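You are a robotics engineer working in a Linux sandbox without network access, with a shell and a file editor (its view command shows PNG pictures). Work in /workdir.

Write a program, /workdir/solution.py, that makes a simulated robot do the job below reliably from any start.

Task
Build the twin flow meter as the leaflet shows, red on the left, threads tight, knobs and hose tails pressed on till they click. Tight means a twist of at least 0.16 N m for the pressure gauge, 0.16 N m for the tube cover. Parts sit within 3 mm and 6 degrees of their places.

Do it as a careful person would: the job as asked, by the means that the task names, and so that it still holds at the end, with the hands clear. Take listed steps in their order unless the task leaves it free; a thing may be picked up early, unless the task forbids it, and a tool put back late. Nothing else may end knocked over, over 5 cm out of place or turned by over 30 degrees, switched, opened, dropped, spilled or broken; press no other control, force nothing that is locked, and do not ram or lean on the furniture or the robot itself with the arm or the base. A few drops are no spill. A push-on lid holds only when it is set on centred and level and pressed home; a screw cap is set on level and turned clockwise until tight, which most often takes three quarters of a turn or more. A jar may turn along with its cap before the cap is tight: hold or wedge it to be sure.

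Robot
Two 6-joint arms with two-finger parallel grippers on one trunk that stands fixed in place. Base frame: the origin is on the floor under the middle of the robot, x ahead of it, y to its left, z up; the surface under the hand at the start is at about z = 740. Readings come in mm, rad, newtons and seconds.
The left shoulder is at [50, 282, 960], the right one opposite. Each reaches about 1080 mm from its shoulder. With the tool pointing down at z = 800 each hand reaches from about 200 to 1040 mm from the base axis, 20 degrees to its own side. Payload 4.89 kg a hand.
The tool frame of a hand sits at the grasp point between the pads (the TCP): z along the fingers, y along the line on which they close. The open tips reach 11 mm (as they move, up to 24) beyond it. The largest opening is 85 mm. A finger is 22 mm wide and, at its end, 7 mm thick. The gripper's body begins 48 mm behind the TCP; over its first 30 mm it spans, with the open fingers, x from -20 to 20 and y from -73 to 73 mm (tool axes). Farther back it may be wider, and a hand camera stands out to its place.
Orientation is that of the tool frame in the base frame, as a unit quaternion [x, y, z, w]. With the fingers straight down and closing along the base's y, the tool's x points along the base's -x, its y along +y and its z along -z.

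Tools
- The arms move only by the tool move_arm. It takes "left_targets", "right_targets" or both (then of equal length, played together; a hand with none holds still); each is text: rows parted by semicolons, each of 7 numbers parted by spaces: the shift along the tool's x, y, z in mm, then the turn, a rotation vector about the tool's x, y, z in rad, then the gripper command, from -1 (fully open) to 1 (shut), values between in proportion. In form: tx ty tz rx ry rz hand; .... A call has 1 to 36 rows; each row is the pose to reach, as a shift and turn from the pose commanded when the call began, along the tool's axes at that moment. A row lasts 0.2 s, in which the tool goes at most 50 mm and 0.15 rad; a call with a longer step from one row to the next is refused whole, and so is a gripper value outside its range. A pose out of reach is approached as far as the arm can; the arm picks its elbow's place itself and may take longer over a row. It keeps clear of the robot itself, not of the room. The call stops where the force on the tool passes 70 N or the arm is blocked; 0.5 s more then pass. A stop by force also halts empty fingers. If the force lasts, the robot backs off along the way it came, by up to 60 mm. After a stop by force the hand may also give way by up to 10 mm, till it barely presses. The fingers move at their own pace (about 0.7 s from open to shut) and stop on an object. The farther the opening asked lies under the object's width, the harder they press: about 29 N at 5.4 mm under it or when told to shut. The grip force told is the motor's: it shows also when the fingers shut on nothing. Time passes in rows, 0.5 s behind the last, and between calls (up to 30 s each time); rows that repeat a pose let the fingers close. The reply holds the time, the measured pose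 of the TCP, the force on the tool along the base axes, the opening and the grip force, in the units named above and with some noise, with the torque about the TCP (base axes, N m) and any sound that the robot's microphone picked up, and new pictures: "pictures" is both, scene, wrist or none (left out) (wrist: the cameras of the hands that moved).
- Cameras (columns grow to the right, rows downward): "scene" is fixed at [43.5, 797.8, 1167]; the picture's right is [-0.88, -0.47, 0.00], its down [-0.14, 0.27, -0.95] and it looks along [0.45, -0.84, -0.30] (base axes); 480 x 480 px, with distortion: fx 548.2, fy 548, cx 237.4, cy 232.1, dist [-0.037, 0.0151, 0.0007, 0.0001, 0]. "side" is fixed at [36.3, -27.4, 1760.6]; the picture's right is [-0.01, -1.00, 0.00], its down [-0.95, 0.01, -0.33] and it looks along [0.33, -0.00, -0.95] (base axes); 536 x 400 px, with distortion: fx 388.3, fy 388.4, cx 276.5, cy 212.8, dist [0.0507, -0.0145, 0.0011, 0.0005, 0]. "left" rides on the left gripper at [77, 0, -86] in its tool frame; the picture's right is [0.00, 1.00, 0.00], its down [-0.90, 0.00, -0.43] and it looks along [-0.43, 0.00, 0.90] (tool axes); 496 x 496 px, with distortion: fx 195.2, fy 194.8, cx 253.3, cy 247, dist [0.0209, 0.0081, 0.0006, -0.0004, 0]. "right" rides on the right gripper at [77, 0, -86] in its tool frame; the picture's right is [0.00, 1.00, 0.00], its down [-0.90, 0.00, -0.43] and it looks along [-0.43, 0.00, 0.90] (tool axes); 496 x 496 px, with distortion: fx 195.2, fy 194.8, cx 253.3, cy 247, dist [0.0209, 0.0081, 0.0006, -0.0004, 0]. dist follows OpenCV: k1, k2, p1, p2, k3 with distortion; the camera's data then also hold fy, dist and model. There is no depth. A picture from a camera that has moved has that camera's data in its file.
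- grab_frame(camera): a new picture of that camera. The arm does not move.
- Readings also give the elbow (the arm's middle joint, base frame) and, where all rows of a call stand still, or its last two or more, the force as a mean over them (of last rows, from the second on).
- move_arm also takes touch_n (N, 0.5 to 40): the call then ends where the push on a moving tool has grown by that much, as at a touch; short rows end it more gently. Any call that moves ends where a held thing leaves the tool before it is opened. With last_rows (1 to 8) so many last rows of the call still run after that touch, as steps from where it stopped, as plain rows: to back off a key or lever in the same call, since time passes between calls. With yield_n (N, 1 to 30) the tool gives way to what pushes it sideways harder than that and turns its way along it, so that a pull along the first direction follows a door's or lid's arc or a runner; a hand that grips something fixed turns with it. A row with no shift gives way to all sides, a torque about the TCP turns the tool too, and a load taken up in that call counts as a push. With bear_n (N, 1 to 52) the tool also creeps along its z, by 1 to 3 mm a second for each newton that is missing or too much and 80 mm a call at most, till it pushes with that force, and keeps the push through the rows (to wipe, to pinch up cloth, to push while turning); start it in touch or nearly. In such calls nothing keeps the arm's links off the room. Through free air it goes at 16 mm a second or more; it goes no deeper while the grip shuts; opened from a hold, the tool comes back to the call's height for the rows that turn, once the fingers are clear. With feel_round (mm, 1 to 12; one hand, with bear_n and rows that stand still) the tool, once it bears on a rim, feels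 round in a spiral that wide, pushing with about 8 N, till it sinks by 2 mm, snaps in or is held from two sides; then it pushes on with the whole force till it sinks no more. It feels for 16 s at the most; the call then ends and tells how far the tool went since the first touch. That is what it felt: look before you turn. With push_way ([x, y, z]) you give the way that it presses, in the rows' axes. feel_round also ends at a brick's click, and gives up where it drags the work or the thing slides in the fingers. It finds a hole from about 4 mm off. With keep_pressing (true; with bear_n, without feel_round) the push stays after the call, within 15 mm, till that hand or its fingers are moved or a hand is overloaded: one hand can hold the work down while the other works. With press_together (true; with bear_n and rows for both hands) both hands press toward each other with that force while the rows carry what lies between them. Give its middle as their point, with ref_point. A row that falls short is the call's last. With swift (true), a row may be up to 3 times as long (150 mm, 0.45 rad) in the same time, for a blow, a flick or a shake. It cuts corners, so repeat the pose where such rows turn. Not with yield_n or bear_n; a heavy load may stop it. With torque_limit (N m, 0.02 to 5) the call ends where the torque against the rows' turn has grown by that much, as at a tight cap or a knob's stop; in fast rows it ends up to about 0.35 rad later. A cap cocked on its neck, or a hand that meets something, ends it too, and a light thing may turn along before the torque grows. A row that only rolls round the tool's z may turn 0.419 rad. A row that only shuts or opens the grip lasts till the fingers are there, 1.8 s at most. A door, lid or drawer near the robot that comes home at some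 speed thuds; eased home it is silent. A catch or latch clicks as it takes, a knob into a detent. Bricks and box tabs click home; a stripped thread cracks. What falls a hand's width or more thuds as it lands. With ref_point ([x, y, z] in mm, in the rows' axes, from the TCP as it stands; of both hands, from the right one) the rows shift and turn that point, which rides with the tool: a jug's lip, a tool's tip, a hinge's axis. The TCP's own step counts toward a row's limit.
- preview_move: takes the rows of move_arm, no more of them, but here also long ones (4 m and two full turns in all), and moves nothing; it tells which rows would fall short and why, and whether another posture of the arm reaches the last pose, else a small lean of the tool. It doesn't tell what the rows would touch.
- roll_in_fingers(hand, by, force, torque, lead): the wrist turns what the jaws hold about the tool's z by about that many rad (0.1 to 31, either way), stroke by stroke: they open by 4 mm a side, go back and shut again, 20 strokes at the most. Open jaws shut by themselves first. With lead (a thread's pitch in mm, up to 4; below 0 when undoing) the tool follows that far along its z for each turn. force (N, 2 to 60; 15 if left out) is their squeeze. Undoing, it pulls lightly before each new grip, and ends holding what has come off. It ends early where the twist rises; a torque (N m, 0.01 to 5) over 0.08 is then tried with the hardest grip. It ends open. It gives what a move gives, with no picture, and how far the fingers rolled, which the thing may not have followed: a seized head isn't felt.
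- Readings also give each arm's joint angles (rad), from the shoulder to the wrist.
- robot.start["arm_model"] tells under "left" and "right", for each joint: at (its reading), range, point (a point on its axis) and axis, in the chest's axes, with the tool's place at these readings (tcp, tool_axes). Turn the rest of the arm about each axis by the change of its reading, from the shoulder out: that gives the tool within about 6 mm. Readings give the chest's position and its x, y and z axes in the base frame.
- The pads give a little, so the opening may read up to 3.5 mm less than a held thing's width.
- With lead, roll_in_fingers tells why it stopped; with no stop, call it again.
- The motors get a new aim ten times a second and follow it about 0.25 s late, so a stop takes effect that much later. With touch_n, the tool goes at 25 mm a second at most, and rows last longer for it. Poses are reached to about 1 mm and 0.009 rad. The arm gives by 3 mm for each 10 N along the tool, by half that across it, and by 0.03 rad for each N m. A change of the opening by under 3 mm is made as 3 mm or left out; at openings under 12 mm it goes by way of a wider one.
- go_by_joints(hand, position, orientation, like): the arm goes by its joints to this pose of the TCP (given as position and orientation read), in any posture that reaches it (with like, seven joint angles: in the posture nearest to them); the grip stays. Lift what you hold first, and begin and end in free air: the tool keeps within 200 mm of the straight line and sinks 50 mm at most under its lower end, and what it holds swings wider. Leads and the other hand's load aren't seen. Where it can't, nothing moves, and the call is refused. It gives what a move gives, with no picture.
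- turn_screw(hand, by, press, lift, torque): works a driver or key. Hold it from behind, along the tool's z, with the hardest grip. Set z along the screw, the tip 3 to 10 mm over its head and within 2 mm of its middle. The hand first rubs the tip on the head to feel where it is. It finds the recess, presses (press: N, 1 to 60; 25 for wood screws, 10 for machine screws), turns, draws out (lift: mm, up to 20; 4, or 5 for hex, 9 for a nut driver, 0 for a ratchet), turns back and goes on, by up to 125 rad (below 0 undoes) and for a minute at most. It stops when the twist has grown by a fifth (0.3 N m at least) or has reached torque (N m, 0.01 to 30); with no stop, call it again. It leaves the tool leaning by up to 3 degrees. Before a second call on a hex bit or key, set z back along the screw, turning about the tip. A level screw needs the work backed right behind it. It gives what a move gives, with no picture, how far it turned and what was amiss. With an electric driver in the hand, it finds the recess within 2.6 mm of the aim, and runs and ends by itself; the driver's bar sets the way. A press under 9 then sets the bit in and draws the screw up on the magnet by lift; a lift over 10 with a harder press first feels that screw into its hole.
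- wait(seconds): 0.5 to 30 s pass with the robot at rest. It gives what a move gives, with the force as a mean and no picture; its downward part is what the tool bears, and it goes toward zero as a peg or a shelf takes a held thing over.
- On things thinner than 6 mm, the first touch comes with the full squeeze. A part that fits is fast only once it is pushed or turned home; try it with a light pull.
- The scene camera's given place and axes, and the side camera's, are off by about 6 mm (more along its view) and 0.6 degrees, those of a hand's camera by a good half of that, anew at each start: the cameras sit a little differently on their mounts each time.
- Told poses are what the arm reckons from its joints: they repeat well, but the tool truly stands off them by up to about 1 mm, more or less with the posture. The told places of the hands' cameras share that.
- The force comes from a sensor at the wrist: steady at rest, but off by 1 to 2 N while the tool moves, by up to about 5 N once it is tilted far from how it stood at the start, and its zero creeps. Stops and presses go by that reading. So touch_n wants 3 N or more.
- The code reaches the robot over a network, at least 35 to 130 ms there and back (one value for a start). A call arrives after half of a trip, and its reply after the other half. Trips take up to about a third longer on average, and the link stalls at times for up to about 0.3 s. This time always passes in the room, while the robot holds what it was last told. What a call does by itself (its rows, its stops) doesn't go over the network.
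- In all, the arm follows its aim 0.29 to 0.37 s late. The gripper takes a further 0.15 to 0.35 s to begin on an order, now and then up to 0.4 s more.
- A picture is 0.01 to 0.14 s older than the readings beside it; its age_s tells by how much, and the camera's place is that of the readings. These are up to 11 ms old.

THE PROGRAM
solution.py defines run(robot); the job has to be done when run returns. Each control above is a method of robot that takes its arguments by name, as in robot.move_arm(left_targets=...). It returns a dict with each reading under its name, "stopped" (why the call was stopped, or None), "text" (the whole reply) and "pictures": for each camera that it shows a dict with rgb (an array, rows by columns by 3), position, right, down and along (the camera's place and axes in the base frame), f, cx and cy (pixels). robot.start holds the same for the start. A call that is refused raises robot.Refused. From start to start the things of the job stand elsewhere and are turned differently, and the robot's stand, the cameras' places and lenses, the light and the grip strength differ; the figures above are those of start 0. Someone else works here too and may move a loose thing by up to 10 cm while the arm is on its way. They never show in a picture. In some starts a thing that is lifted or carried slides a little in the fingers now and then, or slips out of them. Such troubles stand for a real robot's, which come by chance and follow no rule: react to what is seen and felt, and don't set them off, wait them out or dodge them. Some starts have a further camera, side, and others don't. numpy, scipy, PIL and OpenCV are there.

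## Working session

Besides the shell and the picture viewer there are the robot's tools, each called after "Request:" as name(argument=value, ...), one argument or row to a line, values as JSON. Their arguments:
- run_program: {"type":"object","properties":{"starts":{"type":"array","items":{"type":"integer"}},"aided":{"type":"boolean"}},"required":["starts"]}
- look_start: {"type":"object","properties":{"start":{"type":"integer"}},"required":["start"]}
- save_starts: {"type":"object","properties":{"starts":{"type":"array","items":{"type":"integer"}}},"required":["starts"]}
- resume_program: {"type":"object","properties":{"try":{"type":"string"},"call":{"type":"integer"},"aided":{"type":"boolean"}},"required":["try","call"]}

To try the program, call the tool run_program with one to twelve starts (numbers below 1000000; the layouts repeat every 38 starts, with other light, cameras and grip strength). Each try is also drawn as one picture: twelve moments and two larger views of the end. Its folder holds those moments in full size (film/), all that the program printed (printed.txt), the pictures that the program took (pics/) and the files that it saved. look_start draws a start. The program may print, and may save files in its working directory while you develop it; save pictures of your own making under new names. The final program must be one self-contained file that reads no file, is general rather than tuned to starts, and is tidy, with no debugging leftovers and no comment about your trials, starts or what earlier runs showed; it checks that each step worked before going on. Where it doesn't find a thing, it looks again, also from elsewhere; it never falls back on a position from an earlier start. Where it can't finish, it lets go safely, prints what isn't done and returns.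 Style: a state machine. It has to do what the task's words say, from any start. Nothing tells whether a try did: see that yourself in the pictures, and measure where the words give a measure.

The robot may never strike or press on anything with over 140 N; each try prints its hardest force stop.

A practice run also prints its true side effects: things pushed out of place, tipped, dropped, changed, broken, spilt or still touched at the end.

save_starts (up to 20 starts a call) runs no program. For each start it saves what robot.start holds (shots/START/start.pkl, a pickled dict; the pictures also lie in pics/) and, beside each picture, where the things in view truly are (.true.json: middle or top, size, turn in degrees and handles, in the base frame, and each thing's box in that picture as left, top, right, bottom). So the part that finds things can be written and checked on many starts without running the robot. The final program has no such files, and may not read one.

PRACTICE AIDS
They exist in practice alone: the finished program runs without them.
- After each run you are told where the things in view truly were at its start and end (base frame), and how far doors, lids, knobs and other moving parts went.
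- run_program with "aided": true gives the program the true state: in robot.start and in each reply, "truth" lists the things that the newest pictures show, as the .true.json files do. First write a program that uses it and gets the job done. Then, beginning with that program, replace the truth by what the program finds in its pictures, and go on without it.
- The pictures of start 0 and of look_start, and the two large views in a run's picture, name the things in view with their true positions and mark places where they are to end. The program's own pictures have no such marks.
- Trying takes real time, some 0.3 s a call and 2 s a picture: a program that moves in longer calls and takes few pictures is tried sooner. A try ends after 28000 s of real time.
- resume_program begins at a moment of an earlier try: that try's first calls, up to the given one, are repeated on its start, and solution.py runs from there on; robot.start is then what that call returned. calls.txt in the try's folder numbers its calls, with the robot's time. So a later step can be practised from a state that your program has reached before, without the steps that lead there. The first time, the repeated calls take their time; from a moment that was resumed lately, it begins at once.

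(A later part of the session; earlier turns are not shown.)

```bash
cd /workdir && cat src/a_geometry.py src/b_kit.py
```

```text
"""Builds the twin flow meter with two arms and their hand cameras.

The job is a state machine (class Job, at the end of the file). It finds the
block, calibrates both hand cameras on it, surveys the bench, and then takes
the leaflet's steps in order: locate a part, pick it, pass it to the other hand
if it lies on its side, seat it, press or screw it home, and check it.

Lengths are in mm, angles in rad unless a name says degrees, forces in N.
"""
import heapq
import itertools
import math
from dataclasses import dataclass
from enum import Enum, auto
from functools import cache, partial
from typing import NamedTuple

import cv2
import numpy as np
from scipy import ndimage
from scipy.spatial.transform import Rotation

AHEAD, LEFT, UP = np.eye(3)


class Trouble(Exception):
    """A step did not go as planned; the job recovers and looks again."""


# --------------------------------------------------------------------------
# Geometry
# --------------------------------------------------------------------------

def norm(vectors):
    return np.sqrt(np.sum(np.square(vectors), axis=-1))


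def unit(vectors):
    return vectors / np.maximum(norm(vectors), 1e-9)[..., None]


def turn(rotation_vector):
    return Rotation.from_rotvec(rotation_vector).as_matrix()


def frame(z, x):
    """Axes with the given z, and with x as near to the given x as can be."""
    z = unit(z)
    x = unit(x - z * (x @ z))
    return np.column_stack([x, np.cross(z, x), z])


def upright_frame(z):
    """Axes with the given z and a level y."""
    return frame(z, UP if abs(z[2]) < 0.999 else AHEAD)


def heading(degrees):
    return np.array([math.cos(math.radians(degrees)), math.sin(math.radians(degrees)), 0.0])


def downward(degrees=180):
    """The tool pointing down, with its camera toward that heading."""
    return frame(-UP, heading(degrees))


def degrees_between(a, b):
    return math.degrees(math.acos(np.clip(a @ b, -1, 1)))


def angle_between(axes, other_axes):
    return math.acos(np.clip((np.sum(axes * other_axes) - 1) / 2, -1, 1))


def lattice(xs, ys, zs):
    """All points with these coordinates, indexed by x, y and z."""
    return np.stack(np.meshgrid(xs, ys, zs, indexing="ij"), -1).astype(float)


def box_distance(points, low, high):
    outside = np.maximum(np.subtract(low, points), np.subtract(points, high))
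    return norm(np.maximum(outside, 0)) + np.minimum(outside.max(-1), 0)


def cylinder_distance(points, foot, axis, length, radius):
    along = (points - foot) @ axis
    radial = norm(points - foot - along[..., None] * axis) - radius
    axial = np.maximum(-along, along - length)
    return np.hypot(np.maximum(radial, 0), np.maximum(axial, 0)) + np.minimum(np.maximum(radial, axial), 0)


class Pose(NamedTuple):
    place: np.ndarray
    axes: np.ndarray

    def to_base(self, points):
        return self.place + np.asarray(points, float) @ self.axes.T

    def to_local(self, points):
        return (points - self.place) @ self.axes

    def shifted(self, offset):
        return Pose(self.place + offset, self.axes)

    def backed(self, distance):
        return self.shifted(-distance * self.axes[:, 2])


# --------------------------------------------------------------------------
# The kit: shapes of the parts and of the block
# --------------------------------------------------------------------------

class Piece(NamedTuple):
    """A round section of a part, from low to high along its axis, with the roundings of its two rims."""
    low: float
    high: float
    radius: float
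    colour: str
    roundings: tuple = (0.5, 0.5)


@dataclass(eq=False)
class Kind:
    """A sort of part. Heights run along its axis from the end that goes down."""
    name: str
    pieces: list
    marker: int              # the piece by whose colour it is spotted
    least_quality: float     # how like the pictures it must be to count as found
    end_grip: float          # height of the finger tips when it is held from its top
    side_grips: tuple        # heights of the pads' middle when it is held from the side to be passed on
    most_lean: float         # degrees by which it may lean and still be taken from its top
    sunk: float = 0          # height up to which its holder hides it
    symmetric: bool = False  # whether either end may go down

    def __post_init__(self):
        self.length = max(piece.high for piece in self.pieces)
        self.widest = max(self.pieces, key=lambda piece: piece.radius)
        self.radius = self.widest.radius
        self.marker_height = np.mean(self.pieces[self.marker][:2])
        rows = [row for piece in self.pieces for row in self.outline_rows(piece)]
        self.template = np.array([numbers for numbers, _ in rows], np.float32).T
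        colours = np.array([colour for _, colour in rows])
        self.colours = tuple((name, colours == name) for name in np.unique(colours))

    def outline_rows(self, piece):
        """Rows of height, radius, rounding, end, spread and flare; see silhouette()."""
        span = piece.high - piece.low
        heights = np.linspace(piece.low + 3, piece.high - 3, min(round(span / 4), 9))
        rows = [(height, piece.radius, 0, 0, 0, side) for height in heights for side in (-1, 1)]
        for end, height, rounding in zip((-1, 1), piece[:2], piece.roundings):
            if any(other.low < height + end * 0.1 < other.high and other.radius > piece.radius - 1.5
                   and other.colour != "clear" and span > 1 for other in self.pieces):
                continue
            rim = (height - end * rounding, piece.radius, rounding, end)
            rows += [(*rim, math.tan(angle), 0) for angle in np.linspace(-1, 1, 3 + int(piece.radius / 3))]
            rows += [(*rim, 2 * side, side) for side in (-1, 1)]
        return [(row, piece.colour) for row in rows]

    def radii(self, heights):
        return np.max([np.where((piece.low <= heights) & (heights <= piece.high), piece.radius, 0)
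                       for piece in self.pieces], axis=0)


def knob(colour):
    return Kind(colour + " knob", [Piece(0, 18, 13.3, colour, (1.5, 1.5))], 0, 0.45, 5, (-4.5,), 40)


def flow_float(colour):
    return Kind(colour + " float", [Piece(0, 18, 5.1, colour, (2.5, 2.5))], 0, 0.3, 9, (-3.5,), 15, symmetric=True)


RED_KNOB, GREEN_KNOB = knob("red"), knob("green")
RED_FLOAT, GREEN_FLOAT = flow_float("red"), flow_float("green")
FILTER = Kind("filter", [Piece(0, 18, 5.3, "bronze", (2.5, 0.3))], 0, 0.4, 9, (-3.5,), 15)
TAIL = Kind("hose tail", [Piece(0, 14.5, 4.9, "brass", (1.5, 0)), Piece(14.5, 24.5, 8.7, "brass"),
                          Piece(24.5, 46, 3.8, "brass")], 1, 0.4, 28, (14, 10, 18, 21), 20, 14)
GAUGE = Kind("gauge", [Piece(0, 10, 5.7, "brass"), Piece(10, 20, 8.7, "brass"), Piece(20, 41.7, 25, "dark"),
                       Piece(41.7, 42, 23.5, "white", (0, 0))], 3, 0.35, 23, (), 50)
TUBE = Kind("flow tube", [Piece(0, 22, 9, "white"), Piece(22, 85, 9, "clear")], 0, 0.4, 62, (30, 15, 45), 15, 16)
COVER = Kind("tube cover", [Piece(0, 15, 19.5, "dark", (1, 1)), Piece(15, 103, 18, "clear", (0, 9))],
             0, 0.2, 75, (45, 30, 58), 15)


@dataclass(eq=False)
class Part:
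    """A part at its foot and axis: in the base frame, or in the tool frame while it is held."""
    kind: Kind
    foot: np.ndarray
    axis: np.ndarray
    quality: float = 1.0
    seen_in: tuple = ()      # the views that show it where it is

    def at(self, height):
        return self.foot + np.multiply.outer(height, self.axis)

    @property
    def middle(self):
        return self.at(self.kind.length / 2)

    @property
    def lean(self):
        return degrees_between(self.axis, UP)

    def flipped(self):
        return Part(self.kind, self.at(self.kind.length), -self.axis, self.quality)

    def held_in(self, pose):
        return Part(self.kind, pose.to_local(self.foot), self.axis @ pose.axes, self.quality)

    def carried_to(self, pose):
        return Part(self.kind, pose.to_base(self.foot), pose.axes @ self.axis, self.quality)

    def distance(self, points):
        return np.min([cylinder_distance(points, self.at(piece.low), self.axis, piece.high - piece.low, piece.radius)
                       for piece in self.kind.pieces], axis=0)

    def points(self):
        """Points on its surface."""
        heights = np.linspace(0, self.kind.length, 2 + round(self.kind.length / 6))
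        ring = np.array([heading(degrees) for degrees in range(0, 360, 45)]) @ upright_frame(self.axis).T
        return (self.at(heights)[:, None] + self.kind.radii(heights)[:, None, None] * ring).reshape(-1, 3)

    def extent(self):
        """Heights of its lowest and highest point."""
        rims = [self.at(height)[2] + side * piece.radius * norm(self.axis[:2])
                for piece in self.kind.pieces for height in piece[:2] for side in (-1, 1)]
        return min(rims), max(rims)


# The block's frame has its origin in the middle of its top, x toward the inlet and y to the left.
BLOCK_HEIGHT, MAT_HEIGHT = 36.0, 10.0
FLAT_SPOT = (-29.0, 0.0)
BLOCK_BOXES = [((-47.5, -105, -36), (47.5, 105, 0)), ((47.5, -9, -28), (68, 9, -8))]
FITTINGS = [(20, 0, 30, 11)] + [(x, side * y, height, radius) for side in (1, -1) for x, y, height, radius in
                                ((24, 66, 12, 14), (-28, 88, 16.5, 9.5), (-28, 45, 8, 10), (-28, 45, 21, 3.5))]


class Fastening(Enum):
    PRESS = auto()
    SCREW = auto()
    STAND = auto()
    DROP = auto()


class Step(NamedTuple):
    """Where a part goes on the block. The heights are those of its foot above the block's top."""
    kind: Kind
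    x: float
    y: float
    approach: float      # where it is brought to, clear of everything
    rim: float           # where it rests if it misses its way in
    entered: float       # where a light push brings it, or where it is let go to drop in
    home: float
    fastening: Fastening

    def __str__(self):
        return {1: "left ", 0: "", -1: "right "}[np.sign(self.y)] + self.kind.name

    def part(self, height):
        return Part(self.kind, np.array([self.x, self.y, height], float), UP)


STEPS = [
    Step(RED_KNOB, -28, 45, 31, 21, 13, 8, Fastening.PRESS),
    Step(GREEN_KNOB, -28, -45, 31, 21, 13, 8, Fastening.PRESS),
    Step(TAIL, -28, 88, 27, 16.5, 7, 2, Fastening.PRESS),
    Step(TAIL, -28, -88, 27, 16.5, 7, 2, Fastening.PRESS),
    Step(FILTER, 20, 0, 40, 30, 22.5, 0, Fastening.DROP),
    Step(GAUGE, 20, 0, 40, 30, 24, 20, Fastening.SCREW),
    Step(TUBE, 24, 66, 22, 12, 0, 0, Fastening.STAND),
    Step(TUBE, 24, -66, 22, 12, 0, 0, Fastening.STAND),
    Step(RED_FLOAT, 24, 66, 95, 85, 77.5, 22, Fastening.DROP),
    Step(GREEN_FLOAT, 24, -66, 95, 85, 77.5, 22, Fastening.DROP),
    Step(COVER, 24, 66, 97, 12, 4.5, 0.5, Fastening.SCREW),
    Step(COVER, 24, -66, 97, 12, 4.5, 0.5, Fastening.SCREW),
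]


def block_distance(block, points):
    local = block.to_local(points)
    boxes = [box_distance(local, low, high) for low, high in BLOCK_BOXES]
    posts = [cylinder_distance(local, np.array([x, y, 0]), UP, height, radius) for x, y, height, radius in FITTINGS]
    return np.min(boxes + posts, axis=0)
```

```bash
cd /workdir && cat src/c_arms.py
```

```text
# --------------------------------------------------------------------------
# Arms and grippers
# --------------------------------------------------------------------------

FULLY_OPEN = 85.0
ARM_BASE = np.array([60.0, 420.0, 960.0])
UPPER_ARM, FOREARM, WRIST_OFFSET, WRIST_LINK, TOOL_LENGTH = 425.0, 392.0, 134.0, 100.0, 242.0
ROLL_LIMIT = 2.9
BASE_KEEP_OUT = 290.0
PAD_HALF_WIDTH = 11.0
BODY_BOXES = [((-40, 40), (-40, 40), (-150, -66)), ((64, 104), (-17, 17), (-118, -80))]


def tip_length(gap):
    """How far the finger tips reach beyond the TCP at this opening."""
    return math.sqrt(57.5 ** 2 - (37 - (85.3 - min(gap, FULLY_OPEN)) / 2) ** 2) - 33


def finger_boxes(gap):
    """Pads and links of both fingers, as x, y and z ranges in the tool frame."""
    half, end = gap / 2, tip_length(gap)
    boxes = [((-PAD_HALF_WIDTH, PAD_HALF_WIDTH), (half, half + 7.5), (end - 37.5, end)),
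             ((-13.5, 13.5), (half, half + 14), (end - 45, end - 30)),
             ((-13.5, 13.5), (half, half + 26), (end - 60, end - 42)),
             ((-20, 20), (half, max(half + 31, 64)), (-95, end - 58))]
    return boxes + [(x, (-y[1], -y[0]), z) for x, y, z in boxes]


@cache
def hand_points(gap):
    """Points on those surfaces of gripper and camera that can meet something, in the tool frame."""
    points = []
    for box in finger_boxes(gap) + BODY_BOXES:
        spacing = 6 if box[2][1] > -25 else 14
        grid = lattice(*(np.linspace(a, b, max(2, round((b - a) / spacing) + 1)) for a, b in box))
        points += [grid[:, :, -1].reshape(-1, 3), grid[[0, -1]][:, [0, -1], :-1].reshape(-1, 3)]
    return np.vstack(points)


@cache
def tip_points(gap):
    points = hand_points(gap)
    return points[points[:, 2] == points[:, 2].max()]


def hand_distance(pose, gap, points):
    local = pose.to_local(points)
    return np.min([box_distance(local, *zip(*box)) for box in finger_boxes(gap) + BODY_BOXES], axis=0)


class Hand:
    """One arm: its newest readings, its camera's calibration and what it holds."""

    def __init__(self, name, side):
        self.name, self.side = name, side
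        self.mirror = np.array([1, side, 1])
        self.gap = FULLY_OPEN
        self.mount = np.zeros(6)
        self.load = None

    def read(self, reply):
        axes = Rotation.from_quat(reply[self.name + "_orientation"]).as_matrix()
        self.pose = Pose(np.array(reply[self.name + "_position"], float), axes)
        self.width = reply[self.name + "_width"]
        self.force = np.array(reply[self.name + "_contact_force"], float)
        self.torque = np.array(reply[self.name + "_wrist_torque"], float)

    def wrist(self, place, z):
        """Wrist centre from the arm's base, pitch axis and wrist axis, mirrored onto the left arm."""
        centre = (place - TOOL_LENGTH * z) * self.mirror - ARM_BASE
        pan = -math.atan2(centre[1], centre[0]) - math.asin(min(1, WRIST_OFFSET / norm(centre[:2])))
        pitch_axis = np.array([math.sin(pan), math.cos(pan), 0])
        return centre, pitch_axis, unit(np.cross(z * self.mirror, pitch_axis))

    def roll(self, pose):
        """The last joint's angle at this pose."""
        wrist_axis = self.wrist(pose.place, pose.axes[:, 2])[2]
        x, z = pose.axes[:, 0] * self.mirror, pose.axes[:, 2] * self.mirror
        return math.atan2(x @ np.cross(z, wrist_axis), -x @ wrist_axis)

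    def rolled(self, place, z, roll):
        """The pose at this place and direction with the last joint at that angle."""
        wrist_axis = self.wrist(place, z)[2]
        x = math.sin(roll) * np.cross(z * self.mirror, wrist_axis) - math.cos(roll) * wrist_axis
        return Pose(place, frame(z, x * self.mirror))

    def wrist_points(self, pose):
        """Middles of the three wrist housings in the base frame."""
        centre, pitch_axis, wrist_axis = self.wrist(pose.place, pose.axes[:, 2])
        second = centre - WRIST_LINK * wrist_axis
        return (np.array([centre, second, second + WRIST_OFFSET * pitch_axis]) + ARM_BASE) * self.mirror

    def turn_in_store(self):
        """How far the last joint can still turn clockwise."""
        return self.roll(self.pose) * self.side + ROLL_LIMIT

    def reaches(self, pose):
        centre, pitch_axis, wrist_axis = self.wrist(pose.place, pose.axes[:, 2])
        span = norm(centre - WRIST_LINK * wrist_axis + WRIST_OFFSET * pitch_axis)
        nearest = min(norm(centre[:2]), norm((pose.place * self.mirror - ARM_BASE)[:2]))
        return (nearest > BASE_KEEP_OUT and 170 < span < UPPER_ARM + FOREARM - 25
                and abs(pose.axes[:, 2] * self.mirror @ pitch_axis) < 0.95 and abs(self.roll(pose)) < ROLL_LIMIT)

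    def line(self, start, goal, step, twist):
        """Poses from start to goal, at most step and twist apart, with the last joint turning evenly."""
        rolls = self.roll(start), self.roll(goal)
        count = max(1, math.ceil(norm(goal.place - start.place) / step))
        while True:
            poses = [self.rolled(start.place + t * (goal.place - start.place),
                                 unit(start.axes[:, 2] + t * (goal.axes[:, 2] - start.axes[:, 2])),
                                 rolls[0] + t * (rolls[1] - rolls[0])) for t in np.linspace(0, 1, count + 1)]
            turns = Rotation.from_matrix([pose.axes for pose in poses])
            largest = (turns[:-1].inv() * turns[1:]).magnitude().max()
            if largest <= twist:
                return poses[1:]
            count = max(count + 1, math.ceil(count * largest / twist))

    def rows(self, path):
        """The text for move_arm of a path of poses and openings, from where the hand is now."""
        rows, last = [], np.zeros(3)
        for pose, gap in path:
            twist = Rotation.from_matrix(self.pose.axes.T @ pose.axes).as_rotvec()
            last = twist + unit(twist) * math.tau * round((last - twist) @ unit(twist) / math.tau)
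            numbers = [*self.pose.to_local(pose.place), *last, np.clip(1 - 2 * gap / FULLY_OPEN, -1, 1)]
            rows.append(" ".join(f"{number:.4f}" for number in numbers))
        return ";".join(rows)

    def hang(self, axes):
        """How far gripper, camera and load hang under the TCP at this orientation."""
        lowest = (hand_points(round(self.width)) @ axes[2]).min()
        if self.load:
            ends = self.load.foot + np.outer([0, self.load.kind.length], self.load.axis)
            lowest = min(lowest, (ends @ axes[2]).min() - self.load.kind.radius * norm((axes @ self.load.axis)[:2]))
        return -lowest


class Arms:
    """Moves the two hands and takes their pictures."""

    def __init__(self, robot):
        self.robot = robot
        self.left, self.right = self.hands = Hand("left", 1), Hand("right", -1)
        self.clicks = 0
        self.read(robot.start)

    def read(self, reply):
        self.reply = reply
        self.clicks += sum(line.startswith("heard") and ("snap" in line or "click" in line)
                           for line in reply.get("text", "").splitlines())
        for hand in self.hands:
            hand.read(reply)

    def other(self, hand):
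        return self.right if hand is self.left else self.left

    def play(self, paths, **options):
        """Runs paths of poses and openings; tells whether a stop that was asked for ended them."""
        length = max(map(len, paths.values()))
        paths = {hand: path + path[-1:] * (length - len(path)) for hand, path in paths.items()}
        for first in range(0, length, 36):
            pieces = {hand: path[first:first + 36] for hand, path in paths.items()}
            targets = {hand.name + "_targets": hand.rows(piece) for hand, piece in pieces.items()}
            try:
                self.read(self.robot.move_arm(**targets, **options))
            except self.robot.Refused as refusal:
                raise Trouble(f"a move was refused: {refusal}")
            for hand, piece in pieces.items():
                hand.gap = piece[-1][1]
            stopped = self.reply["stopped"]
            if "out of reach" in self.reply["text"]:
                raise Trouble("a pose was out of reach")
            if stopped and {"touch_n", "torque_limit", "feel_round"} & set(options):
                return True
            if stopped:
                raise Trouble(stopped)
        return False

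    def glide(self, hand, goal, gap=None, step=45, twist=0.14, **options):
        """A straight move of one hand at an easy pace."""
        gap = hand.gap if gap is None else gap
        return self.play({hand: [(pose, gap) for pose in hand.line(hand.pose, goal, step, twist)]}, **options)

    def grip(self, hand, gap):
        self.play({hand: [(hand.pose, gap)]})

    def twist(self, hand, angle, lead=0, **options):
        """Turns the tool clockwise about its own axis, going forward by the lead for each rad."""
        angles = np.linspace(0, angle, math.ceil(abs(angle) / 0.41) + 1)[1:]
        poses = [Pose(hand.pose.backed(-lead * angle).place, hand.pose.axes @ turn(UP * angle)) for angle in angles]
        return self.play({hand: [(pose, hand.gap) for pose in poses]}, **options)

    def route(self, hand, goal, floor, gap=None):
        """A path that rises till all of the hand is above the floor, crosses over, and comes down on the goal."""
        def lifted(pose):
            return pose.shifted(UP * max(0, floor + hand.hang(pose.axes) - pose.place[2]))

        start, end = lifted(hand.pose), lifted(goal)
        poses = [lifted(pose) for pose in hand.line(start, end, 95, 0.38)]
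        if end.place[2] > goal.place[2] + 1:
            poses += [end] + hand.line(end, goal, 60, 0.38)
        path = [(pose, hand.gap if gap is None else gap) for pose in poses + [goal]]
        if start.place[2] > hand.pose.place[2] + 1:
            path = [(pose, hand.gap) for pose in hand.line(hand.pose, start, 60, 0.38) + [start]] + path
        return path

    def travel(self, routes):
        """Runs routes swiftly; of two hands, the second waits till the first is out of its way."""
        if len(routes) == 2:
            (_, leading), (follower, path) = routes.items()
            for _ in leading:
                pairs = zip(leading + leading[-1:] * len(path), path + path[-1:] * len(leading))
                if min(norm((a.place - b.place)[:2]) for (a, _), (b, _) in pairs) > 260:
                    break
                path = [(follower.pose, follower.gap)] + path
            routes = {**routes, follower: path}
        self.play(routes, swift=True)

    def falls_short(self, hand, path):
        """Asks the robot whether it could follow a path."""
        every = math.ceil(len(path) / 36)
        try:
            reply = self.robot.preview_move(**{hand.name + "_targets": hand.rows(path[::-every][::-1])})
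        except self.robot.Refused:
            return True
        return "fall short" in reply["text"]

    def wait(self, seconds):
        self.read(self.robot.wait(seconds=seconds))

    def look(self, hand):
        return View(hand, self.robot.grab_frame(camera=hand.name)["pictures"][hand.name])
```

```bash
cd /workdir && cat src/h_job.py | head -420
```

```text
# --------------------------------------------------------------------------
# The job
# --------------------------------------------------------------------------

TABLE_HEIGHT = 740.0
OVERVIEWS = [(430, 0, 1050), (560, 0, 1050), (430, 150, 1000), (430, -150, 1000)]
SURVEYS = [((45, 195), (180, 60, -60, -180)), ((15, 105, 180), (130, 20, -90, -200)), ((70, 160), (220, 110, 0, -140))]
MOST_TROUBLES = 10       # for one step
TOUCH = 4.0
PRESSES = (26.0, 36.0)
TIGHT = 0.25             # N m
THREAD_LEAD = 0.21       # mm for each rad


class State(Enum):
    FIND_BLOCK = auto()
    SURVEY = auto()
    CALIBRATE = auto()
    MAP = auto()
    CHOOSE = auto()
    INSPECT = auto()
    PICK = auto()
    HAND_OVER = auto()
    SET_DOWN = auto()
    SEAT = auto()
    PRESS = auto()
    SCREW = auto()
    RELEASE = auto()
    CHECK = auto()
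    REGRASP = auto()
    RECOVER = auto()
    GIVE_UP = auto()
    FINISH = auto()
    DONE = auto()


AFTER_PICK = {Purpose.SEAT: State.SEAT, Purpose.PASS_ON: State.HAND_OVER, Purpose.MOVE: State.SET_DOWN}
AFTER_SEAT = {Fastening.PRESS: State.PRESS, Fastening.SCREW: State.SCREW,
              Fastening.STAND: State.RELEASE, Fastening.DROP: State.RELEASE}


@dataclass
class Progress:
    """How the present step stands."""
    troubles: int = 0
    misses: int = 0          # of the seat, with the present grasp
    shunned: tuple = ()      # hands and orientations that failed
    entered: bool = False
    fastened: bool = False
    clicks: int = 0


class Job:
    """The state machine. Each state is the method of its name, which gives the next state or raises Trouble."""

    def __init__(self, robot):
        self.arms = Arms(robot)
        self.steps = list(STEPS)
        self.progress = Progress()
        self.bench = self.middle = self.hand = self.part = self.grasp = None
        self.views, self.surveys = [], 0

    @property
    def step(self):
        return self.steps[0]

    def run(self):
        state = State.FIND_BLOCK
        while state is not State.DONE:
            try:
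                state = getattr(self, state.name.lower())()
            except Trouble as trouble:
                print(f"{state.name.lower()}: {trouble}")
                self.progress.troubles += 1
                if state in (State.GIVE_UP, State.FINISH):
                    state = State.FINISH if state is State.GIVE_UP else State.DONE
                else:
                    state = State.RECOVER if self.progress.troubles <= MOST_TROUBLES else State.GIVE_UP
        print("Not done: " + ", ".join(map(str, self.steps)) if self.steps else "The flow meter is built.")

    # ---- getting about

    def floor(self):
        return self.bench.transit_floor() if self.bench else TABLE_HEIGHT + MAT_HEIGHT + TALLEST_NEIGHBOUR + 20

    def send(self, goals, gap=None):
        self.arms.travel({hand: self.arms.route(hand, goal, self.floor(), gap) for hand, goal in goals.items()})

    def look_with_both(self, place):
        hands = sorted(self.arms.hands, key=lambda hand: hand.pose.place[1] * hand.side)
        self.send({hand: Pose(place + 150 * hand.side * LEFT, downward()) for hand in hands}, FULLY_OPEN)
        return [self.arms.look(hand) for hand in hands]

    def parks(self, idle, place):
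        """Where an idle hand may wait while the other one works at a place: out to the side, or far ahead."""
        aside = np.array([self.middle[0] + 130, 600 * idle.side, 1000])
        ahead = np.array([min(self.middle[0] + 290, 620), 246 * idle.side, 1074])
        near_base = norm((place * idle.mirror - ARM_BASE)[:2]) < 340
        return [aside] * (not near_base) + [ahead] * bool(near_base or norm((place - ahead)[:2]) > 280)

    def make_way(self, hand, place):
        idle = self.arms.other(hand)
        parks = self.parks(idle, place)
        if all(norm(park - idle.pose.place) > 20 for park in parks):
            if all(norm(park - parks[0]) > 0 for park in self.parks(idle, hand.pose.place)):
                between = np.array([self.middle[0], 60 * hand.side, max(hand.pose.place[2], self.floor() + 40)])
                self.send({hand: hand.rolled(between, hand.pose.axes[:, 2], hand.roll(hand.pose))})
            self.send({idle: Pose(parks[0], downward())})

    def bring(self, goal, gap=None):
        """Brings the working hand to a pose: straight if that is close by, else over the top of everything."""
        hand = self.hand
        if norm(goal.place - hand.pose.place) < 15 and angle_between(goal.axes, hand.pose.axes) < 0.3:
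            self.arms.glide(hand, goal, gap)
        else:
            self.make_way(hand, goal.place)
            self.send({hand: goal}, gap)

    def reachable(self, hand, *poses):
        """Whether the robot says that the hand can get to the first pose and on to the others."""
        path = self.arms.route(hand, poses[0], self.floor()) + [(pose, hand.gap) for pose in poses[1:]]
        return not self.arms.falls_short(hand, path)

    def rise(self, hand, distance=25):
        self.arms.glide(hand, hand.pose.shifted(UP * distance), step=12)

    # ---- getting to know the bench

    def find_block(self):
        height = self.bench.block.place[2] if self.bench else TABLE_HEIGHT + MAT_HEIGHT + BLOCK_HEIGHT
        for place in OVERVIEWS:
            self.views = self.look_with_both(np.array(place, float))
            fit = max((search_block(view, height) for view in self.views), key=lambda fit: fit.quality)
            if fit.quality > 0.55:
                if self.bench:
                    self.bench.block = block_pose(np.array([*fit.state[:2], height, fit.state[3]]))
                else:
                    self.middle = np.array([*fit.state[:2], height])
                return State.SURVEY
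        raise Trouble("the block is not to be seen")

    def survey(self):
        xs, ys = SURVEYS[self.surveys % len(SURVEYS)]
        self.surveys += 1
        for row, x in enumerate(xs):
            for y in ys[::(-1) ** row]:
                place = self.middle + (x, y, 160)
                if all(hand.reaches(Pose(place + 150 * hand.side * LEFT, downward())) for hand in self.arms.hands):
                    self.views += self.look_with_both(place)
        return State.MAP if self.bench else State.CALIBRATE

    def calibrate(self):
        """Each hand looks at the block from two sides and touches its top, which fixes its camera's place."""
        states = []
        for hand in self.arms.hands:
            self.hand, pair = hand, []
            for degrees in (180 - 150 * hand.side, 180):
                self.bring(Pose(self.middle + (-10, 0, 105), downward(degrees)))
                pair.append(self.arms.look(hand))
            self.views += pair
            views = [view for view in self.views if view.hand is hand]
            fit = calibrate(hand, views, guess_mount(hand, pair, self.middle[2]), 10)
            if fit.quality < 0.7:
                raise Trouble("the views of the block disagree")
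            above = Pose(block_pose(fit.state).to_base((*FLAT_SPOT, tip_length(0) + 18)), downward())
            self.arms.glide(hand, above, gap=0, step=20)
            if not self.arms.glide(hand, above.shifted(-UP * 34), step=4, touch_n=TOUCH):
                raise Trouble("the block's top was not felt")
            fit.state[2] = hand.pose.place[2] - tip_length(0)
            self.rise(hand)
            states.append(calibrate(hand, views, fit.state, 0.01).state)
        if norm(states[0] - states[1]) > 4.5:
            raise Trouble("the hands disagree on the block's place")
        block = block_pose(np.mean(states, axis=0))
        self.bench = Bench(block, find_mat(self.views, block))
        self.middle = self.bench.mat.to_base((-40, 0, BLOCK_HEIGHT))
        return State.MAP

    def map(self):
        self.bench.find_parts(self.views, [step.kind for step in self.steps])
        self.bench.map_clutter(self.views)
        return State.CHOOSE

    def locate_block(self, view):
        """Brings the block's pose up to date from a close view."""
        start = block_state(self.bench.block)
        fit = fit_edges([view], block_outline, start, (3, 3, 0.01, 2), (5, 3, 2, 1.5))
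        if fit.quality < 0.5:
            raise Trouble("the block is not where it was")
        self.bench.block = block_pose(fit.state)

    # ---- fetching a part

    def free_grasps(self, hand, part):
        for grasp in itertools.islice(ranked_grasps(self.bench, hand, part), 400):
            if not any(hand is other and angle_between(grasp.pose.axes, axes) < 0.2
                       for other, axes in self.progress.shunned):
                yield grasp

    def shun(self, hand, grasp):
        self.progress.shunned += ((hand, grasp.pose.axes),)

    def plan(self, hand, part):
        """The best grasp that the arm can get to, if there is one."""
        for grasp in itertools.islice(self.free_grasps(hand, part), 15):
            self.make_way(hand, grasp.pose.place)
            if self.reachable(hand, grasp.pose.backed(grasp.standoff), grasp.pose):
                return grasp
            self.shun(hand, grasp)
        return None

    def choose(self):
        """Settles on the part, the hand and the grasp for the next step."""
        if not self.steps:
            return State.FINISH
        offers = []
        for part, hand in itertools.product(self.bench.loose, self.arms.hands):
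            if part.kind is self.step.kind and (grasp := next(self.free_grasps(hand, part), None)):
                across = max(-part.middle[1] * hand.side, 0)
                offers.append((grasp.cost + 0.03 * across + 2 * (hand is not self.hand), part, hand))
        for _, part, hand in sorted(offers, key=lambda offer: offer[0]):
            if grasp := self.plan(hand, part):
                self.part, self.hand, self.grasp = part, hand, grasp
                return State.INSPECT
        self.progress.shunned = ()
        raise Trouble(f"found no {self.step.kind.name} that can be taken")

    def inspect(self):
        """Looks at the part from both sides and from just above the grasp."""
        hand, grasp, fresh = self.hand, self.grasp, []
        axes = frame(-UP, grasp.pose.axes[:, 0])
        above = np.array([*self.part.middle[:2], self.floor() + 25])
        solids = self.bench.solids(above)
        lookouts = [Pose(above + axes @ offset, axes) for offset in
                    ((-25, 70, 0), (-25, -70, 0), (-80, 0, 0), (30, 40, 0), (30, -40, 0), (-30, 0, 0))]
        for pose in lookouts:
            if (len(fresh) < 2 and arm_strain(hand, pose) < math.inf
                    and crowding(solids, pose.to_base(hand_points(round(grasp.gap)))) < 3 and self.reachable(hand, pose)):
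                self.send({hand: pose}, grasp.gap)
                fresh.append(self.arms.look(hand))
        if fresh and quality_of(fit_part(self.part, fresh), fresh) < 0.7 * self.part.kind.least_quality:
            raise Trouble(f"the {self.part.kind.name} is not where it was")
        self.send({hand: grasp.pose.backed(grasp.standoff)}, grasp.gap)
        self.part = self.bench.look_closer(self.part, fresh + [self.arms.look(hand)])
        self.grasp = self.plan(hand, self.part)
        return State.PICK if self.grasp else State.CHOOSE

    def close_on(self, part, width):
        """Shuts the fingers, and makes sure that they hold something of that width."""
        hand = self.hand
        self.arms.grip(hand, 0)
        if not -4 < hand.width - width < 3:
            self.arms.grip(hand, width + 10)
            raise Trouble(f"the fingers did not shut on the {part.kind.name}")
        load = part.held_in(hand.pose)
        if abs(load.axis[1]) < 0.7:
            axis = unit(load.axis * [1, 0, 1])
            load = Part(part.kind, load.middle * [1, 0, 1] - axis * part.kind.length / 2, axis)
        hand.load = load
        self.progress.misses = 0

    def holds(self, hand):
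        return hand.load is not None and hand.width > 3

    def pick(self):
        hand, grasp = self.hand, self.grasp
        self.bring(grasp.pose.backed(grasp.standoff), grasp.gap)
        self.shun(hand, grasp)
        self.arms.glide(hand, grasp.pose, step=5, touch_n=TOUCH)
        if norm(hand.pose.place - grasp.pose.place) > 2.5:
            raise Trouble("the fingers met something on the way in")
        self.close_on(grasp.part, grasp.width)
        self.bench.loose.remove(self.part)
        self.rise(hand, 30)
        if not self.holds(hand):
            raise Trouble(f"the {self.part.kind.name} slipped away")
        self.progress.shunned = ()
        return AFTER_PICK[grasp.purpose]

    def hand_over(self):
        """Holds the part out with its top toward the other hand, which takes it from that end."""
        giver, taker = self.hand, self.arms.other(self.hand)
        down, toward = unit(-giver.side * LEFT - UP), unit(-giver.side * LEFT + UP)
        meeting = np.array([np.clip(self.middle[0] + 60, 420, 500), 0, self.floor() + 60])

        def offering():
            return Pose(meeting, frame(toward, down) @ frame(giver.load.axis, UP).T)

        self.send({giver: offering()})
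        giver.load = fit_load(giver, self.arms.look(giver))
        self.arms.glide(giver, offering())
        part, kind = giver.load.carried_to(giver.pose), giver.load.kind
        for tips in np.arange(kind.end_grip, kind.length - 5, 0.5):
            width = 2 * kind.radii(np.arange(tips, kind.length)).max()
            pose = Pose(part.at(tips + tip_length(width)), frame(-part.axis, -AHEAD))
            points = np.vstack([pose.to_base(hand_points(round(gap))) for gap in (width, width + 10)])
            if hand_distance(giver.pose, giver.width, points).min() > 2:
                break
        else:
            return State.SET_DOWN
        self.send({taker: pose.backed(90)}, width + 10)
        self.arms.glide(taker, pose.backed(kind.length - tips + 6), step=25)
        if self.arms.glide(taker, pose, step=4, touch_n=TOUCH):
            if norm(taker.pose.place - pose.place) > 3.5:
                raise Trouble("the hands met on the way in")
            self.arms.glide(taker, taker.pose.backed(1))
        self.hand = taker
        self.close_on(part, width)
        self.arms.grip(giver, giver.width + 12)
        giver.load = None
        self.grasp = self.grasp._replace(purpose=Purpose.SEAT)
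        self.arms.glide(giver, giver.pose.backed(70), step=20)
        return State.SEAT

    def hover(self, targets, clearance):
        """Brings the load to some way above the best target that the arm can get to."""
        hand = self.hand
        for pose in itertools.islice(ranked_placements(self.bench, hand, targets), 15):
            self.make_way(hand, pose.place)
            if self.reachable(hand, pose.shifted(UP * clearance), pose):
                self.bring(pose.shifted(UP * clearance))
                if not self.holds(hand):
                    raise Trouble(f"the {hand.load.kind.name} slipped away")
                return pose
        raise Trouble(f"found no way to put the {hand.load.kind.name} down")

    def set_down(self):
        """Puts the load on a free spot of the mat, from where it can be taken in a better way."""
        hand = self.hand
        pose = self.hover(free_spots(self.bench, hand.load.kind, upright=self.grasp.purpose is Purpose.SEAT), 15)
        self.arms.glide(hand, pose.shifted(-UP * 5), step=3, touch_n=TOUCH)
        self.bench.loose.append(hand.load.carried_to(hand.pose))
        self.let_go(hand)
        return State.CHOOSE

    def let_go(self, hand):
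        self.arms.grip(hand, hand.width + 12)
        hand.load = None
        self.rise(hand, 35)

    # ---- mounting a part

    def hover_over(self, x, y, lowest, height):
        foot = self.bench.block.to_base((x, y, lowest))
        self.hover([(0, foot, frame(UP, heading(degrees))) for degrees in range(0, 360, 15)], height - lowest)

    def foot_height(self):
        return self.bench.block.to_local(self.hand.pose.to_base(self.hand.load.foot))[2]

    def move_foot(self, point, **options):
        """Stands the load upright with its foot at a point of the block's frame."""
        hand = self.hand
        axes = turn(np.cross(hand.pose.axes @ hand.load.axis, UP)) @ hand.pose.axes
        return self.arms.glide(hand, Pose(self.bench.block.to_base(point) - axes @ hand.load.foot, axes), **options)

    def sight(self):
        """One picture tells where both the block and the load are; gives how far the load was off."""
        view, expected = self.arms.look(self.hand), self.hand.load
        self.locate_block(view)
        self.hand.load = fit_load(self.hand, view)
        return norm(self.hand.load.foot - expected.foot)

    def sound(self):
        """Stands the load on the block's top for a moment, which tells how far it sticks out."""
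        hand = self.hand
        self.hover_over(*FLAT_SPOT, 0, 15)
        if not self.move_foot((*FLAT_SPOT, -12), step=3, touch_n=TOUCH):
            raise Trouble("the block's top was not felt")
        hand.load.foot = hand.load.foot - self.foot_height() * hand.pose.axes[2]

    def seat(self):
        """Lowers the load into its seat, feeling round for the way in if it lands on the rim."""
        hand, step, progress = self.hand, self.step, self.progress
        if progress.misses:
            self.sound()
        self.hover_over(step.x, step.y, step.entered, step.approach)
        if self.sight() > 3 and not progress.misses:
            progress.misses += 1
            return State.SEAT
        progress.misses += 1
        progress.clicks = self.arms.clicks
        if step.approach > step.rim + 20:
            self.move_foot((step.x, step.y, step.approach - 5))
            self.move_foot((step.x, step.y, step.rim + 10), step=5, touch_n=TOUCH)
            self.sight()
        aim = np.array([step.x, step.y, 0]) + 1.3 * (progress.misses > 2) * heading(140 * progress.misses)
        self.move_foot(aim + UP * (step.rim + 5))
        dropped = step.fastening is Fastening.DROP
        self.move_foot(aim + UP * (step.entered - 3 * (not dropped)), step=2.5, touch_n=TOUCH)
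        halfway = (step.rim + step.entered) / 2
        if halfway < self.foot_height() < step.rim + 3 and not dropped:
            self.arms.play({hand: [(hand.pose, 0)] * 2}, bear_n=8, feel_round=4, push_way=list(-hand.pose.axes[2]))
        if self.foot_height() > halfway or not self.holds(hand):
            raise Trouble(f"the {step} did not go in")
        progress.entered = True
        if step.fastening is Fastening.SCREW and degrees_between(hand.pose.axes[:, 2], -UP) > 3:
            return State.RELEASE
        progress.fastened = step.fastening in (Fastening.STAND, Fastening.DROP)
        return AFTER_SEAT[step.fastening]

    def press(self):
        for force in PRESSES:
            if self.arms.clicks == self.progress.clicks:
                self.arms.glide(self.hand, self.hand.pose.shifted(-UP * 28), step=2, touch_n=force)
        self.progress.fastened = True
        return State.RELEASE

    def over_seat(self, height, roll):
        """The pose that holds the step's part from its top when its foot is at that height."""
        kind = self.step.kind
        width = 2 * kind.radii(np.arange(kind.end_grip, kind.length)).max()
        place = self.bench.block.to_base((self.step.x, self.step.y, height + kind.end_grip + tip_length(width)))
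        return self.hand.rolled(place, -UP, roll * self.hand.side), width

    def screw(self):
        """Turns the part in stroke by stroke, and then in small steps till it is tight."""
        hand, step, turned = self.hand, self.step, 0
        while turned < 40:
            height = max(step.entered - THREAD_LEAD * turned, step.home)
            pose, width = self.over_seat(height, ROLL_LIMIT - 0.05)
```

```bash
cd /workdir && cat src/h_job.py | tail -n +420; cat src/d_views.py
```

```text
            pose, width = self.over_seat(height, ROLL_LIMIT - 0.05)
            if hand.gap == 0:
                self.arms.grip(hand, width + 9)
                self.arms.travel({hand: [(between, hand.gap) for between in hand.line(hand.pose, pose, 50, 0.42)]})
            rest = hand.torque[2]
            self.close_on(step.part(height).carried_to(self.bench.block), width)
            store = hand.turn_in_store()
            if self.arms.twist(hand, store, THREAD_LEAD, torque_limit=0.1):
                while hand.torque[2] - rest < TIGHT and hand.turn_in_store() > 0.1:
                    self.arms.twist(hand, 0.05 if hand.torque[2] - rest > 0.15 else 0.1)
            turned += store - hand.turn_in_store()
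            if hand.torque[2] - rest >= TIGHT:
                self.progress.fastened = True
                return State.RELEASE
        raise Trouble(f"the {step} does not get tight")

    def release(self):
        self.let_go(self.hand)
        return State.CHECK

    def check(self):
        """Looks whether the part is in its seat, and how high it stands there."""
        hand, step, progress = self.hand, self.step, self.progress
        seat = self.bench.block.to_base((step.x, step.y, max(step.entered + step.kind.length, 62) + 40))
        pose = hand.rolled(seat, -UP, np.clip(hand.roll(hand.pose), -2.3, 2.3))
        self.arms.travel({hand: [(between, FULLY_OPEN) for between in hand.line(hand.pose, pose, 50, 0.38) + [pose]]})
        view = self.arms.look(hand)
        self.locate_block(view)
        heights = np.arange(step.home - 3, step.entered + 4, 0.5)
        feet = self.bench.block.to_base([(step.x, step.y, height) for height in heights])
        qualities = likeness(step.kind, feet, np.resize(UP, feet.shape), [view], 1.2)[1]
        self.checked = heights[qualities.argmax()], qualities.max()
        if not progress.fastened:
            return State.REGRASP
        self.bench.mounted.append(step.part(step.home))
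        self.steps.pop(0)
        self.progress = Progress()
        return State.CHOOSE

    def regrasp(self):
        """Takes a part that stands in its seat anew, straight from above."""
        hand, step = self.hand, self.step
        pose, width = self.over_seat(step.entered, ROLL_LIMIT - 0.05 if step.fastening is Fastening.SCREW else 0)
        self.bring(pose.backed(step.kind.length - step.kind.end_grip + 12), width + 12)
        if self.arms.glide(hand, pose, step=5, touch_n=TOUCH):
            raise Trouble("the fingers met something on the way in")
        if step.fastening is Fastening.PRESS:
            self.close_on(step.part(step.entered).carried_to(self.bench.block), width)
        return AFTER_SEAT[step.fastening]

    # ---- trouble, and the end

    def recover(self):
        """Gets both hands clear, and goes on from what they hold and from what is known of the part."""
        progress = self.progress
        for hand in self.arms.hands:
            if hand.gap == 0 and (progress.entered or not self.holds(hand)):
                self.arms.grip(hand, hand.width + 12)
                hand.load = None
        for hand in self.arms.hands:
            if not hand.load and hand.pose.place[2] < self.floor() + 100:
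                self.arms.glide(hand, hand.pose.backed(45), step=15)
        if self.bench is None:
            return State.FIND_BLOCK
        if progress.entered:
            return State.CHECK
        for hand in self.arms.hands:
            if hand.load:
                self.hand = hand
                return State.SEAT if self.grasp.purpose is Purpose.SEAT and progress.misses < 5 else State.SET_DOWN
        return State.FIND_BLOCK

    def give_up(self):
        for hand in self.arms.hands:
            if self.holds(hand):
                self.hand = hand
                if self.progress.entered:
                    self.let_go(hand)
                else:
                    self.set_down()
        return State.FINISH

    def finish(self):
        """Takes both hands away."""
        for hand in self.arms.hands if self.middle is not None else ():
            self.send({hand: Pose(np.array([self.middle[0] + 130, 450 * hand.side, 1020]), downward())})
        return State.DONE


def run(robot):
    Job(robot).run()
# --------------------------------------------------------------------------
# Pictures
# --------------------------------------------------------------------------

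# Ranges of hue (degrees), saturation and value, after white balance.
COLOURS = {
    "red": ((-14, 12), (0.45, 2), (0.08, 2)),
    "green": ((118, 158), (0.39, 2), (0.10, 2)),
    "brass": ((35, 58), (0.42, 2), (0.10, 2)),
    "bronze": ((27, 36), (0.33, 0.60), (0.15, 2)),
    "dark": ((-99, 399), (-1, 0.26), (-1, 0.33)),
    "white": ((-99, 399), (-1, 0.14), (0.50, 2)),
    "clear": ((-99, 399), (-1, 2), (-1, 2)),
    "blue mat": ((208, 234), (0.24, 0.55), (0.15, 2)),
    "green mat": ((128, 165), (0.14, 0.33), (0.18, 2)),
    "yellow mat": ((40, 49), (0.42, 0.63), (0.40, 2)),
    "table": ((-99, 399), (-1, 0.11), (0.33, 2)),
}
COLOUR_SOFTNESS = (4, 0.08, 0.06)
MATS = ("blue mat", "green mat", "yellow mat")


def sample(image, pixels, interpolation=cv2.INTER_LINEAR):
    """The image's values at any array of pixel positions; zero outside of it."""
    flat = pixels.reshape(-1, 2).astype(np.float32)
    values = cv2.remap(image, np.resize(flat, (len(flat) // 512 + 1, 512, 2)), None, interpolation)
    return values.reshape(-1, *image.shape[2:])[:len(flat)].reshape(pixels.shape[:-1] + image.shape[2:])


class View:
    """A white-balanced picture of a hand camera, with the calibrated pose of that camera."""

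    def __init__(self, hand, picture):
        self.hand = hand
        self.focal = np.array([picture["f"], picture["fy"]], np.float32)
        self.middle = np.array([picture["cx"], picture["cy"]], np.float32)
        self.distortion = [float(k) for k in picture["dist"][:4]]
        axes = np.column_stack([picture[name] for name in ("right", "down", "along")])
        self.told = Pose(np.array(picture["position"], float), Rotation.from_matrix(axes).as_matrix())
        self.correct(hand.mount)
        self.unhidden = np.zeros(picture["rgb"].shape[:2], np.uint8)
        self.unhidden[4:370, 4:-4] = 1
        for box in finger_boxes(hand.width):
            outline = self.project(hand.pose.to_base(lattice(*box).reshape(-1, 3)))
            cv2.fillConvexPoly(self.unhidden, cv2.convexHull(outline.round().astype(np.int32)), 0)
        self.image = self.balanced(picture["rgb"].astype(np.float32))
        self.maps = {}

    def balanced(self, rgb):
        pale = rgb[::3, ::3][self.unhidden[::3, ::3] > 0]
        pale = pale[(pale.max(1) < 250) & (pale.min(1) > 70)]
        cast = np.ones(3, np.float32)
        for tolerance in (0.25, 0.12):
            even = pale / cast
            grey = pale[np.ptp(even, axis=1) < tolerance * even.max(1)]
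            if len(grey) > 200:
                cast = np.median(grey / grey.mean(1, keepdims=True), axis=0)
        return rgb / cast

    def correct(self, mount):
        """Applies the mount's error: a shift in mm and a turn in hundredths of a rad."""
        self.place = self.told.to_base(mount[:3])
        self.axes = self.told.axes @ turn(mount[3:] / 100)

    def project(self, points):
        local = (points - self.place.astype(points.dtype)) @ self.axes.astype(points.dtype)
        depth = np.maximum(local[..., 2], 1)
        x, y = np.clip(local[..., 0] / depth, -2, 2), np.clip(local[..., 1] / depth, -2, 2)
        k1, k2, p1, p2 = self.distortion
        r2 = x * x + y * y
        gain = 1 + r2 * (k1 + k2 * r2) + 2 * (p1 * y + p2 * x)
        return np.stack([x * gain + p2 * r2, y * gain + p1 * r2], -1) * self.focal + self.middle

    def shows(self, points):
        return sample(self.unhidden, self.project(points), cv2.INTER_NEAREST) > 0

    def colour(self, name):
        """For each pixel, from 0 to 1, how well it has that colour."""
        if name not in self.maps:
            hsv = cv2.cvtColor(cv2.GaussianBlur(self.image, (0, 0), 0.6) / 255, cv2.COLOR_RGB2HSV)
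            hsv[..., 0] = (hsv[..., 0] + 60) % 360 - 60
            fit = 1
            for channel, (low, high), softness in zip(cv2.split(hsv), COLOURS[name], COLOUR_SOFTNESS):
                fit = fit * np.clip(np.minimum(channel - low, high - channel) / softness + 1, 0, 1)
            self.maps[name] = fit
        return self.maps[name]


class Outline(NamedTuple):
    """Points on edges as one view sees them, their outward normals, and how much each counts."""
    points: np.ndarray
    normals: np.ndarray
    weights: np.ndarray
    colours: tuple = ()


def find_edges(view, outline, reach):
    """Searches across each outline point; gives the edges' pixels, their normals and weights."""
    pixels = view.project(outline.points)
    along = unit(view.project(outline.points + 0.1 * unit(np.cross(outline.normals, outline.points - view.place))) - pixels)
    across = along[:, ::-1] * [1, -1]
    across *= np.sign(np.sum(across * (view.project(outline.points + outline.normals) - pixels), 1))[:, None]
    steps = np.arange(-reach - 1, reach + 1.01, 0.5)
    line = pixels[:, None] + steps[:, None] * across[:, None]
    colours = sum(sample(view.image, line + k * along[:, None], cv2.INTER_CUBIC) for k in (-0.7, 0, 0.7)) / 3
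    slope = norm(colours[:, 2:] - colours[:, :-2])
    before, here, after = slope[:, :-2], slope[:, 1:-1], slope[:, 2:]
    peaks = np.where((here >= before) & (here >= after), here * np.exp(-0.7 * (steps[2:-2] / reach) ** 2), 0)
    for name, which in outline.colours:
        inside = line[which, 2:-2] - 1.5 * across[which, None]
        peaks[which] *= 0.15 + 0.85 * sample(view.colour(name), inside)
    best = np.arange(len(pixels)), peaks.argmax(1)
    bend = np.minimum(before[best] - 2 * here[best] + after[best], -1e-6)
    shift = steps[2:-2][best[1]] + np.clip(0.25 * (before[best] - after[best]) / bend, -0.5, 0.5)
    return pixels + shift[:, None] * across, across, outline.weights * np.clip(peaks[best] / 10 - 0.25, 0, 1)


class Fit(NamedTuple):
    state: np.ndarray
    quality: float


def fit_edges(views, outline_of, start, spread, reaches):
    """Adjusts a state till its outlines lie on edges; gives it and the share of points that do.

    The spread tells how far each number of the state may be expected to lie from its start.
    """
    start, spread = np.array(start, float), np.array(spread, float)
    state = start

    def misses(trial):
        return np.concatenate([np.sum((view.project(outline_of(trial, view).points) - pixels) * across, 1)
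                               for view, (pixels, across, _) in zip(views, edges)])

    for reach in reaches:
        edges = [find_edges(view, outline_of(state, view), reach) for view in views]
        weights = np.concatenate([weight for _, _, weight in edges])
        miss = misses(state)
        slopes = np.column_stack([(misses(state + 0.01 * way) - miss) / 0.01 for way in np.eye(len(state))])
        step = np.zeros(len(state))
        for _ in range(5):
            robust = weights / (1 + ((miss + slopes @ step) / (0.25 * reach)) ** 2)
            normal = slopes.T @ (slopes * robust[:, None]) + np.diag(spread ** -2)
            step = -np.linalg.solve(normal, slopes.T @ (robust * miss) + (state - start) / spread ** 2)
        state = state + step
    expected = sum(outline_of(state, view).weights.sum() for view in views)
    return Fit(state, weights @ np.exp(-misses(state) ** 2) / max(expected, 8))


# --------------------------------------------------------------------------
# Finding the block
# --------------------------------------------------------------------------

def rectangle_edges(x, y, count):
    shares = np.linspace(0.12, 0.88, count)
    points = [(np.interp(t, (0, 1), x), side, 0) for side in y for t in shares]
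    points += [(side, np.interp(t, (0, 1), y), 0) for side in x for t in shares]
    return np.array(points), np.repeat([[0, -1, 0], [0, 1, 0], [-1, 0, 0], [1, 0, 0]], count, 0)


FACE_POINTS, FACE_NORMALS = map(np.vstack, zip(
    rectangle_edges((-46.8, 46.8), (-104.2, 104.2), 12),
    rectangle_edges((-42, -16), (10, 22), 4),
    rectangle_edges((-42, -16), (-22, -10), 4)))


def block_pose(state):
    """The block's state is the middle of its top and its turn in hundredths of a rad."""
    return Pose(state[:3], turn(UP * state[3] / 100))


def block_state(pose):
    return np.array([*pose.place, 100 * math.atan2(pose.axes[1, 0], pose.axes[0, 0])])


def block_outline(state, view):
    """The edges of the block's top and of the red and green patches on it."""
    if len(state) > 4:
        view.correct(state[4:])
    pose = block_pose(state)
    points = pose.to_base(FACE_POINTS)
    return Outline(points, FACE_NORMALS @ pose.axes.T, view.shows(points) * 1.0)


def search_block(view, height):
    """Looks for a red and a green patch side by side; gives the best block state and its quality."""
    grid = lattice(np.arange(100, 750), np.arange(-500, 500), [height])[:, :, 0]
    pixels = view.project(grid)
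    patches = []
    for name in ("red", "green"):
        _, _, stats, middles = cv2.connectedComponentsWithStats(np.uint8(sample(view.colour(name), pixels) > 0.5))
        sized = (stats[:, cv2.CC_STAT_AREA] > 100) & (stats[:, cv2.CC_STAT_AREA] < 520)
        patches.append([grid[0, 0] + (row, column, 0) for column, row in middles[sized]])
    fits = [Fit(np.zeros(4), 0)]
    for red, green in itertools.product(*patches):
        if abs(norm(red - green) - 32) < 7:
            ahead = np.cross(unit(red - green), UP)
            start = [*((red + green) / 2 + 29 * ahead), 100 * math.atan2(ahead[1], ahead[0])]
            fits.append(fit_edges([view], block_outline, start, (8, 8, 8, 10), (8, 6, 4, 3, 2, 1.5)))
    return max(fits, key=lambda fit: fit.quality)


def guess_mount(hand, views, height):
    """From views with the camera on opposite sides of the block, tells the camera's shift from the block's place."""
    seen = np.array([search_block(view, height).state for view in views])
    rows = [np.hstack([np.eye(3), -view.axes]) for view in views] + [np.eye(3, 6, 3) / 5]
    answer = np.linalg.lstsq(np.vstack(rows), [*seen[:, :3].ravel(), 0, 0, 0])[0]
    hand.mount = hand.mount + [*answer[3:], 0, 0, 0]
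    return np.array([*answer[:3], seen[:, 3].mean()])


def calibrate(hand, views, block, height_spread):
    """Fits the camera's mount and the block to several views of one hand; gives the block and the quality."""
    spread = (20, 20, height_spread, 10, 4, 4, 7, 0.8, 0.8, 0.8)
    start = np.array([*block, *hand.mount])
    state, quality = fit_edges(views, block_outline, start, spread, (9, 7, 5, 3, 2, 1.5, 1.5))
    hand.mount = state[4:]
    for view in views:
        view.correct(hand.mount)
    return Fit(state[:4], quality)
```

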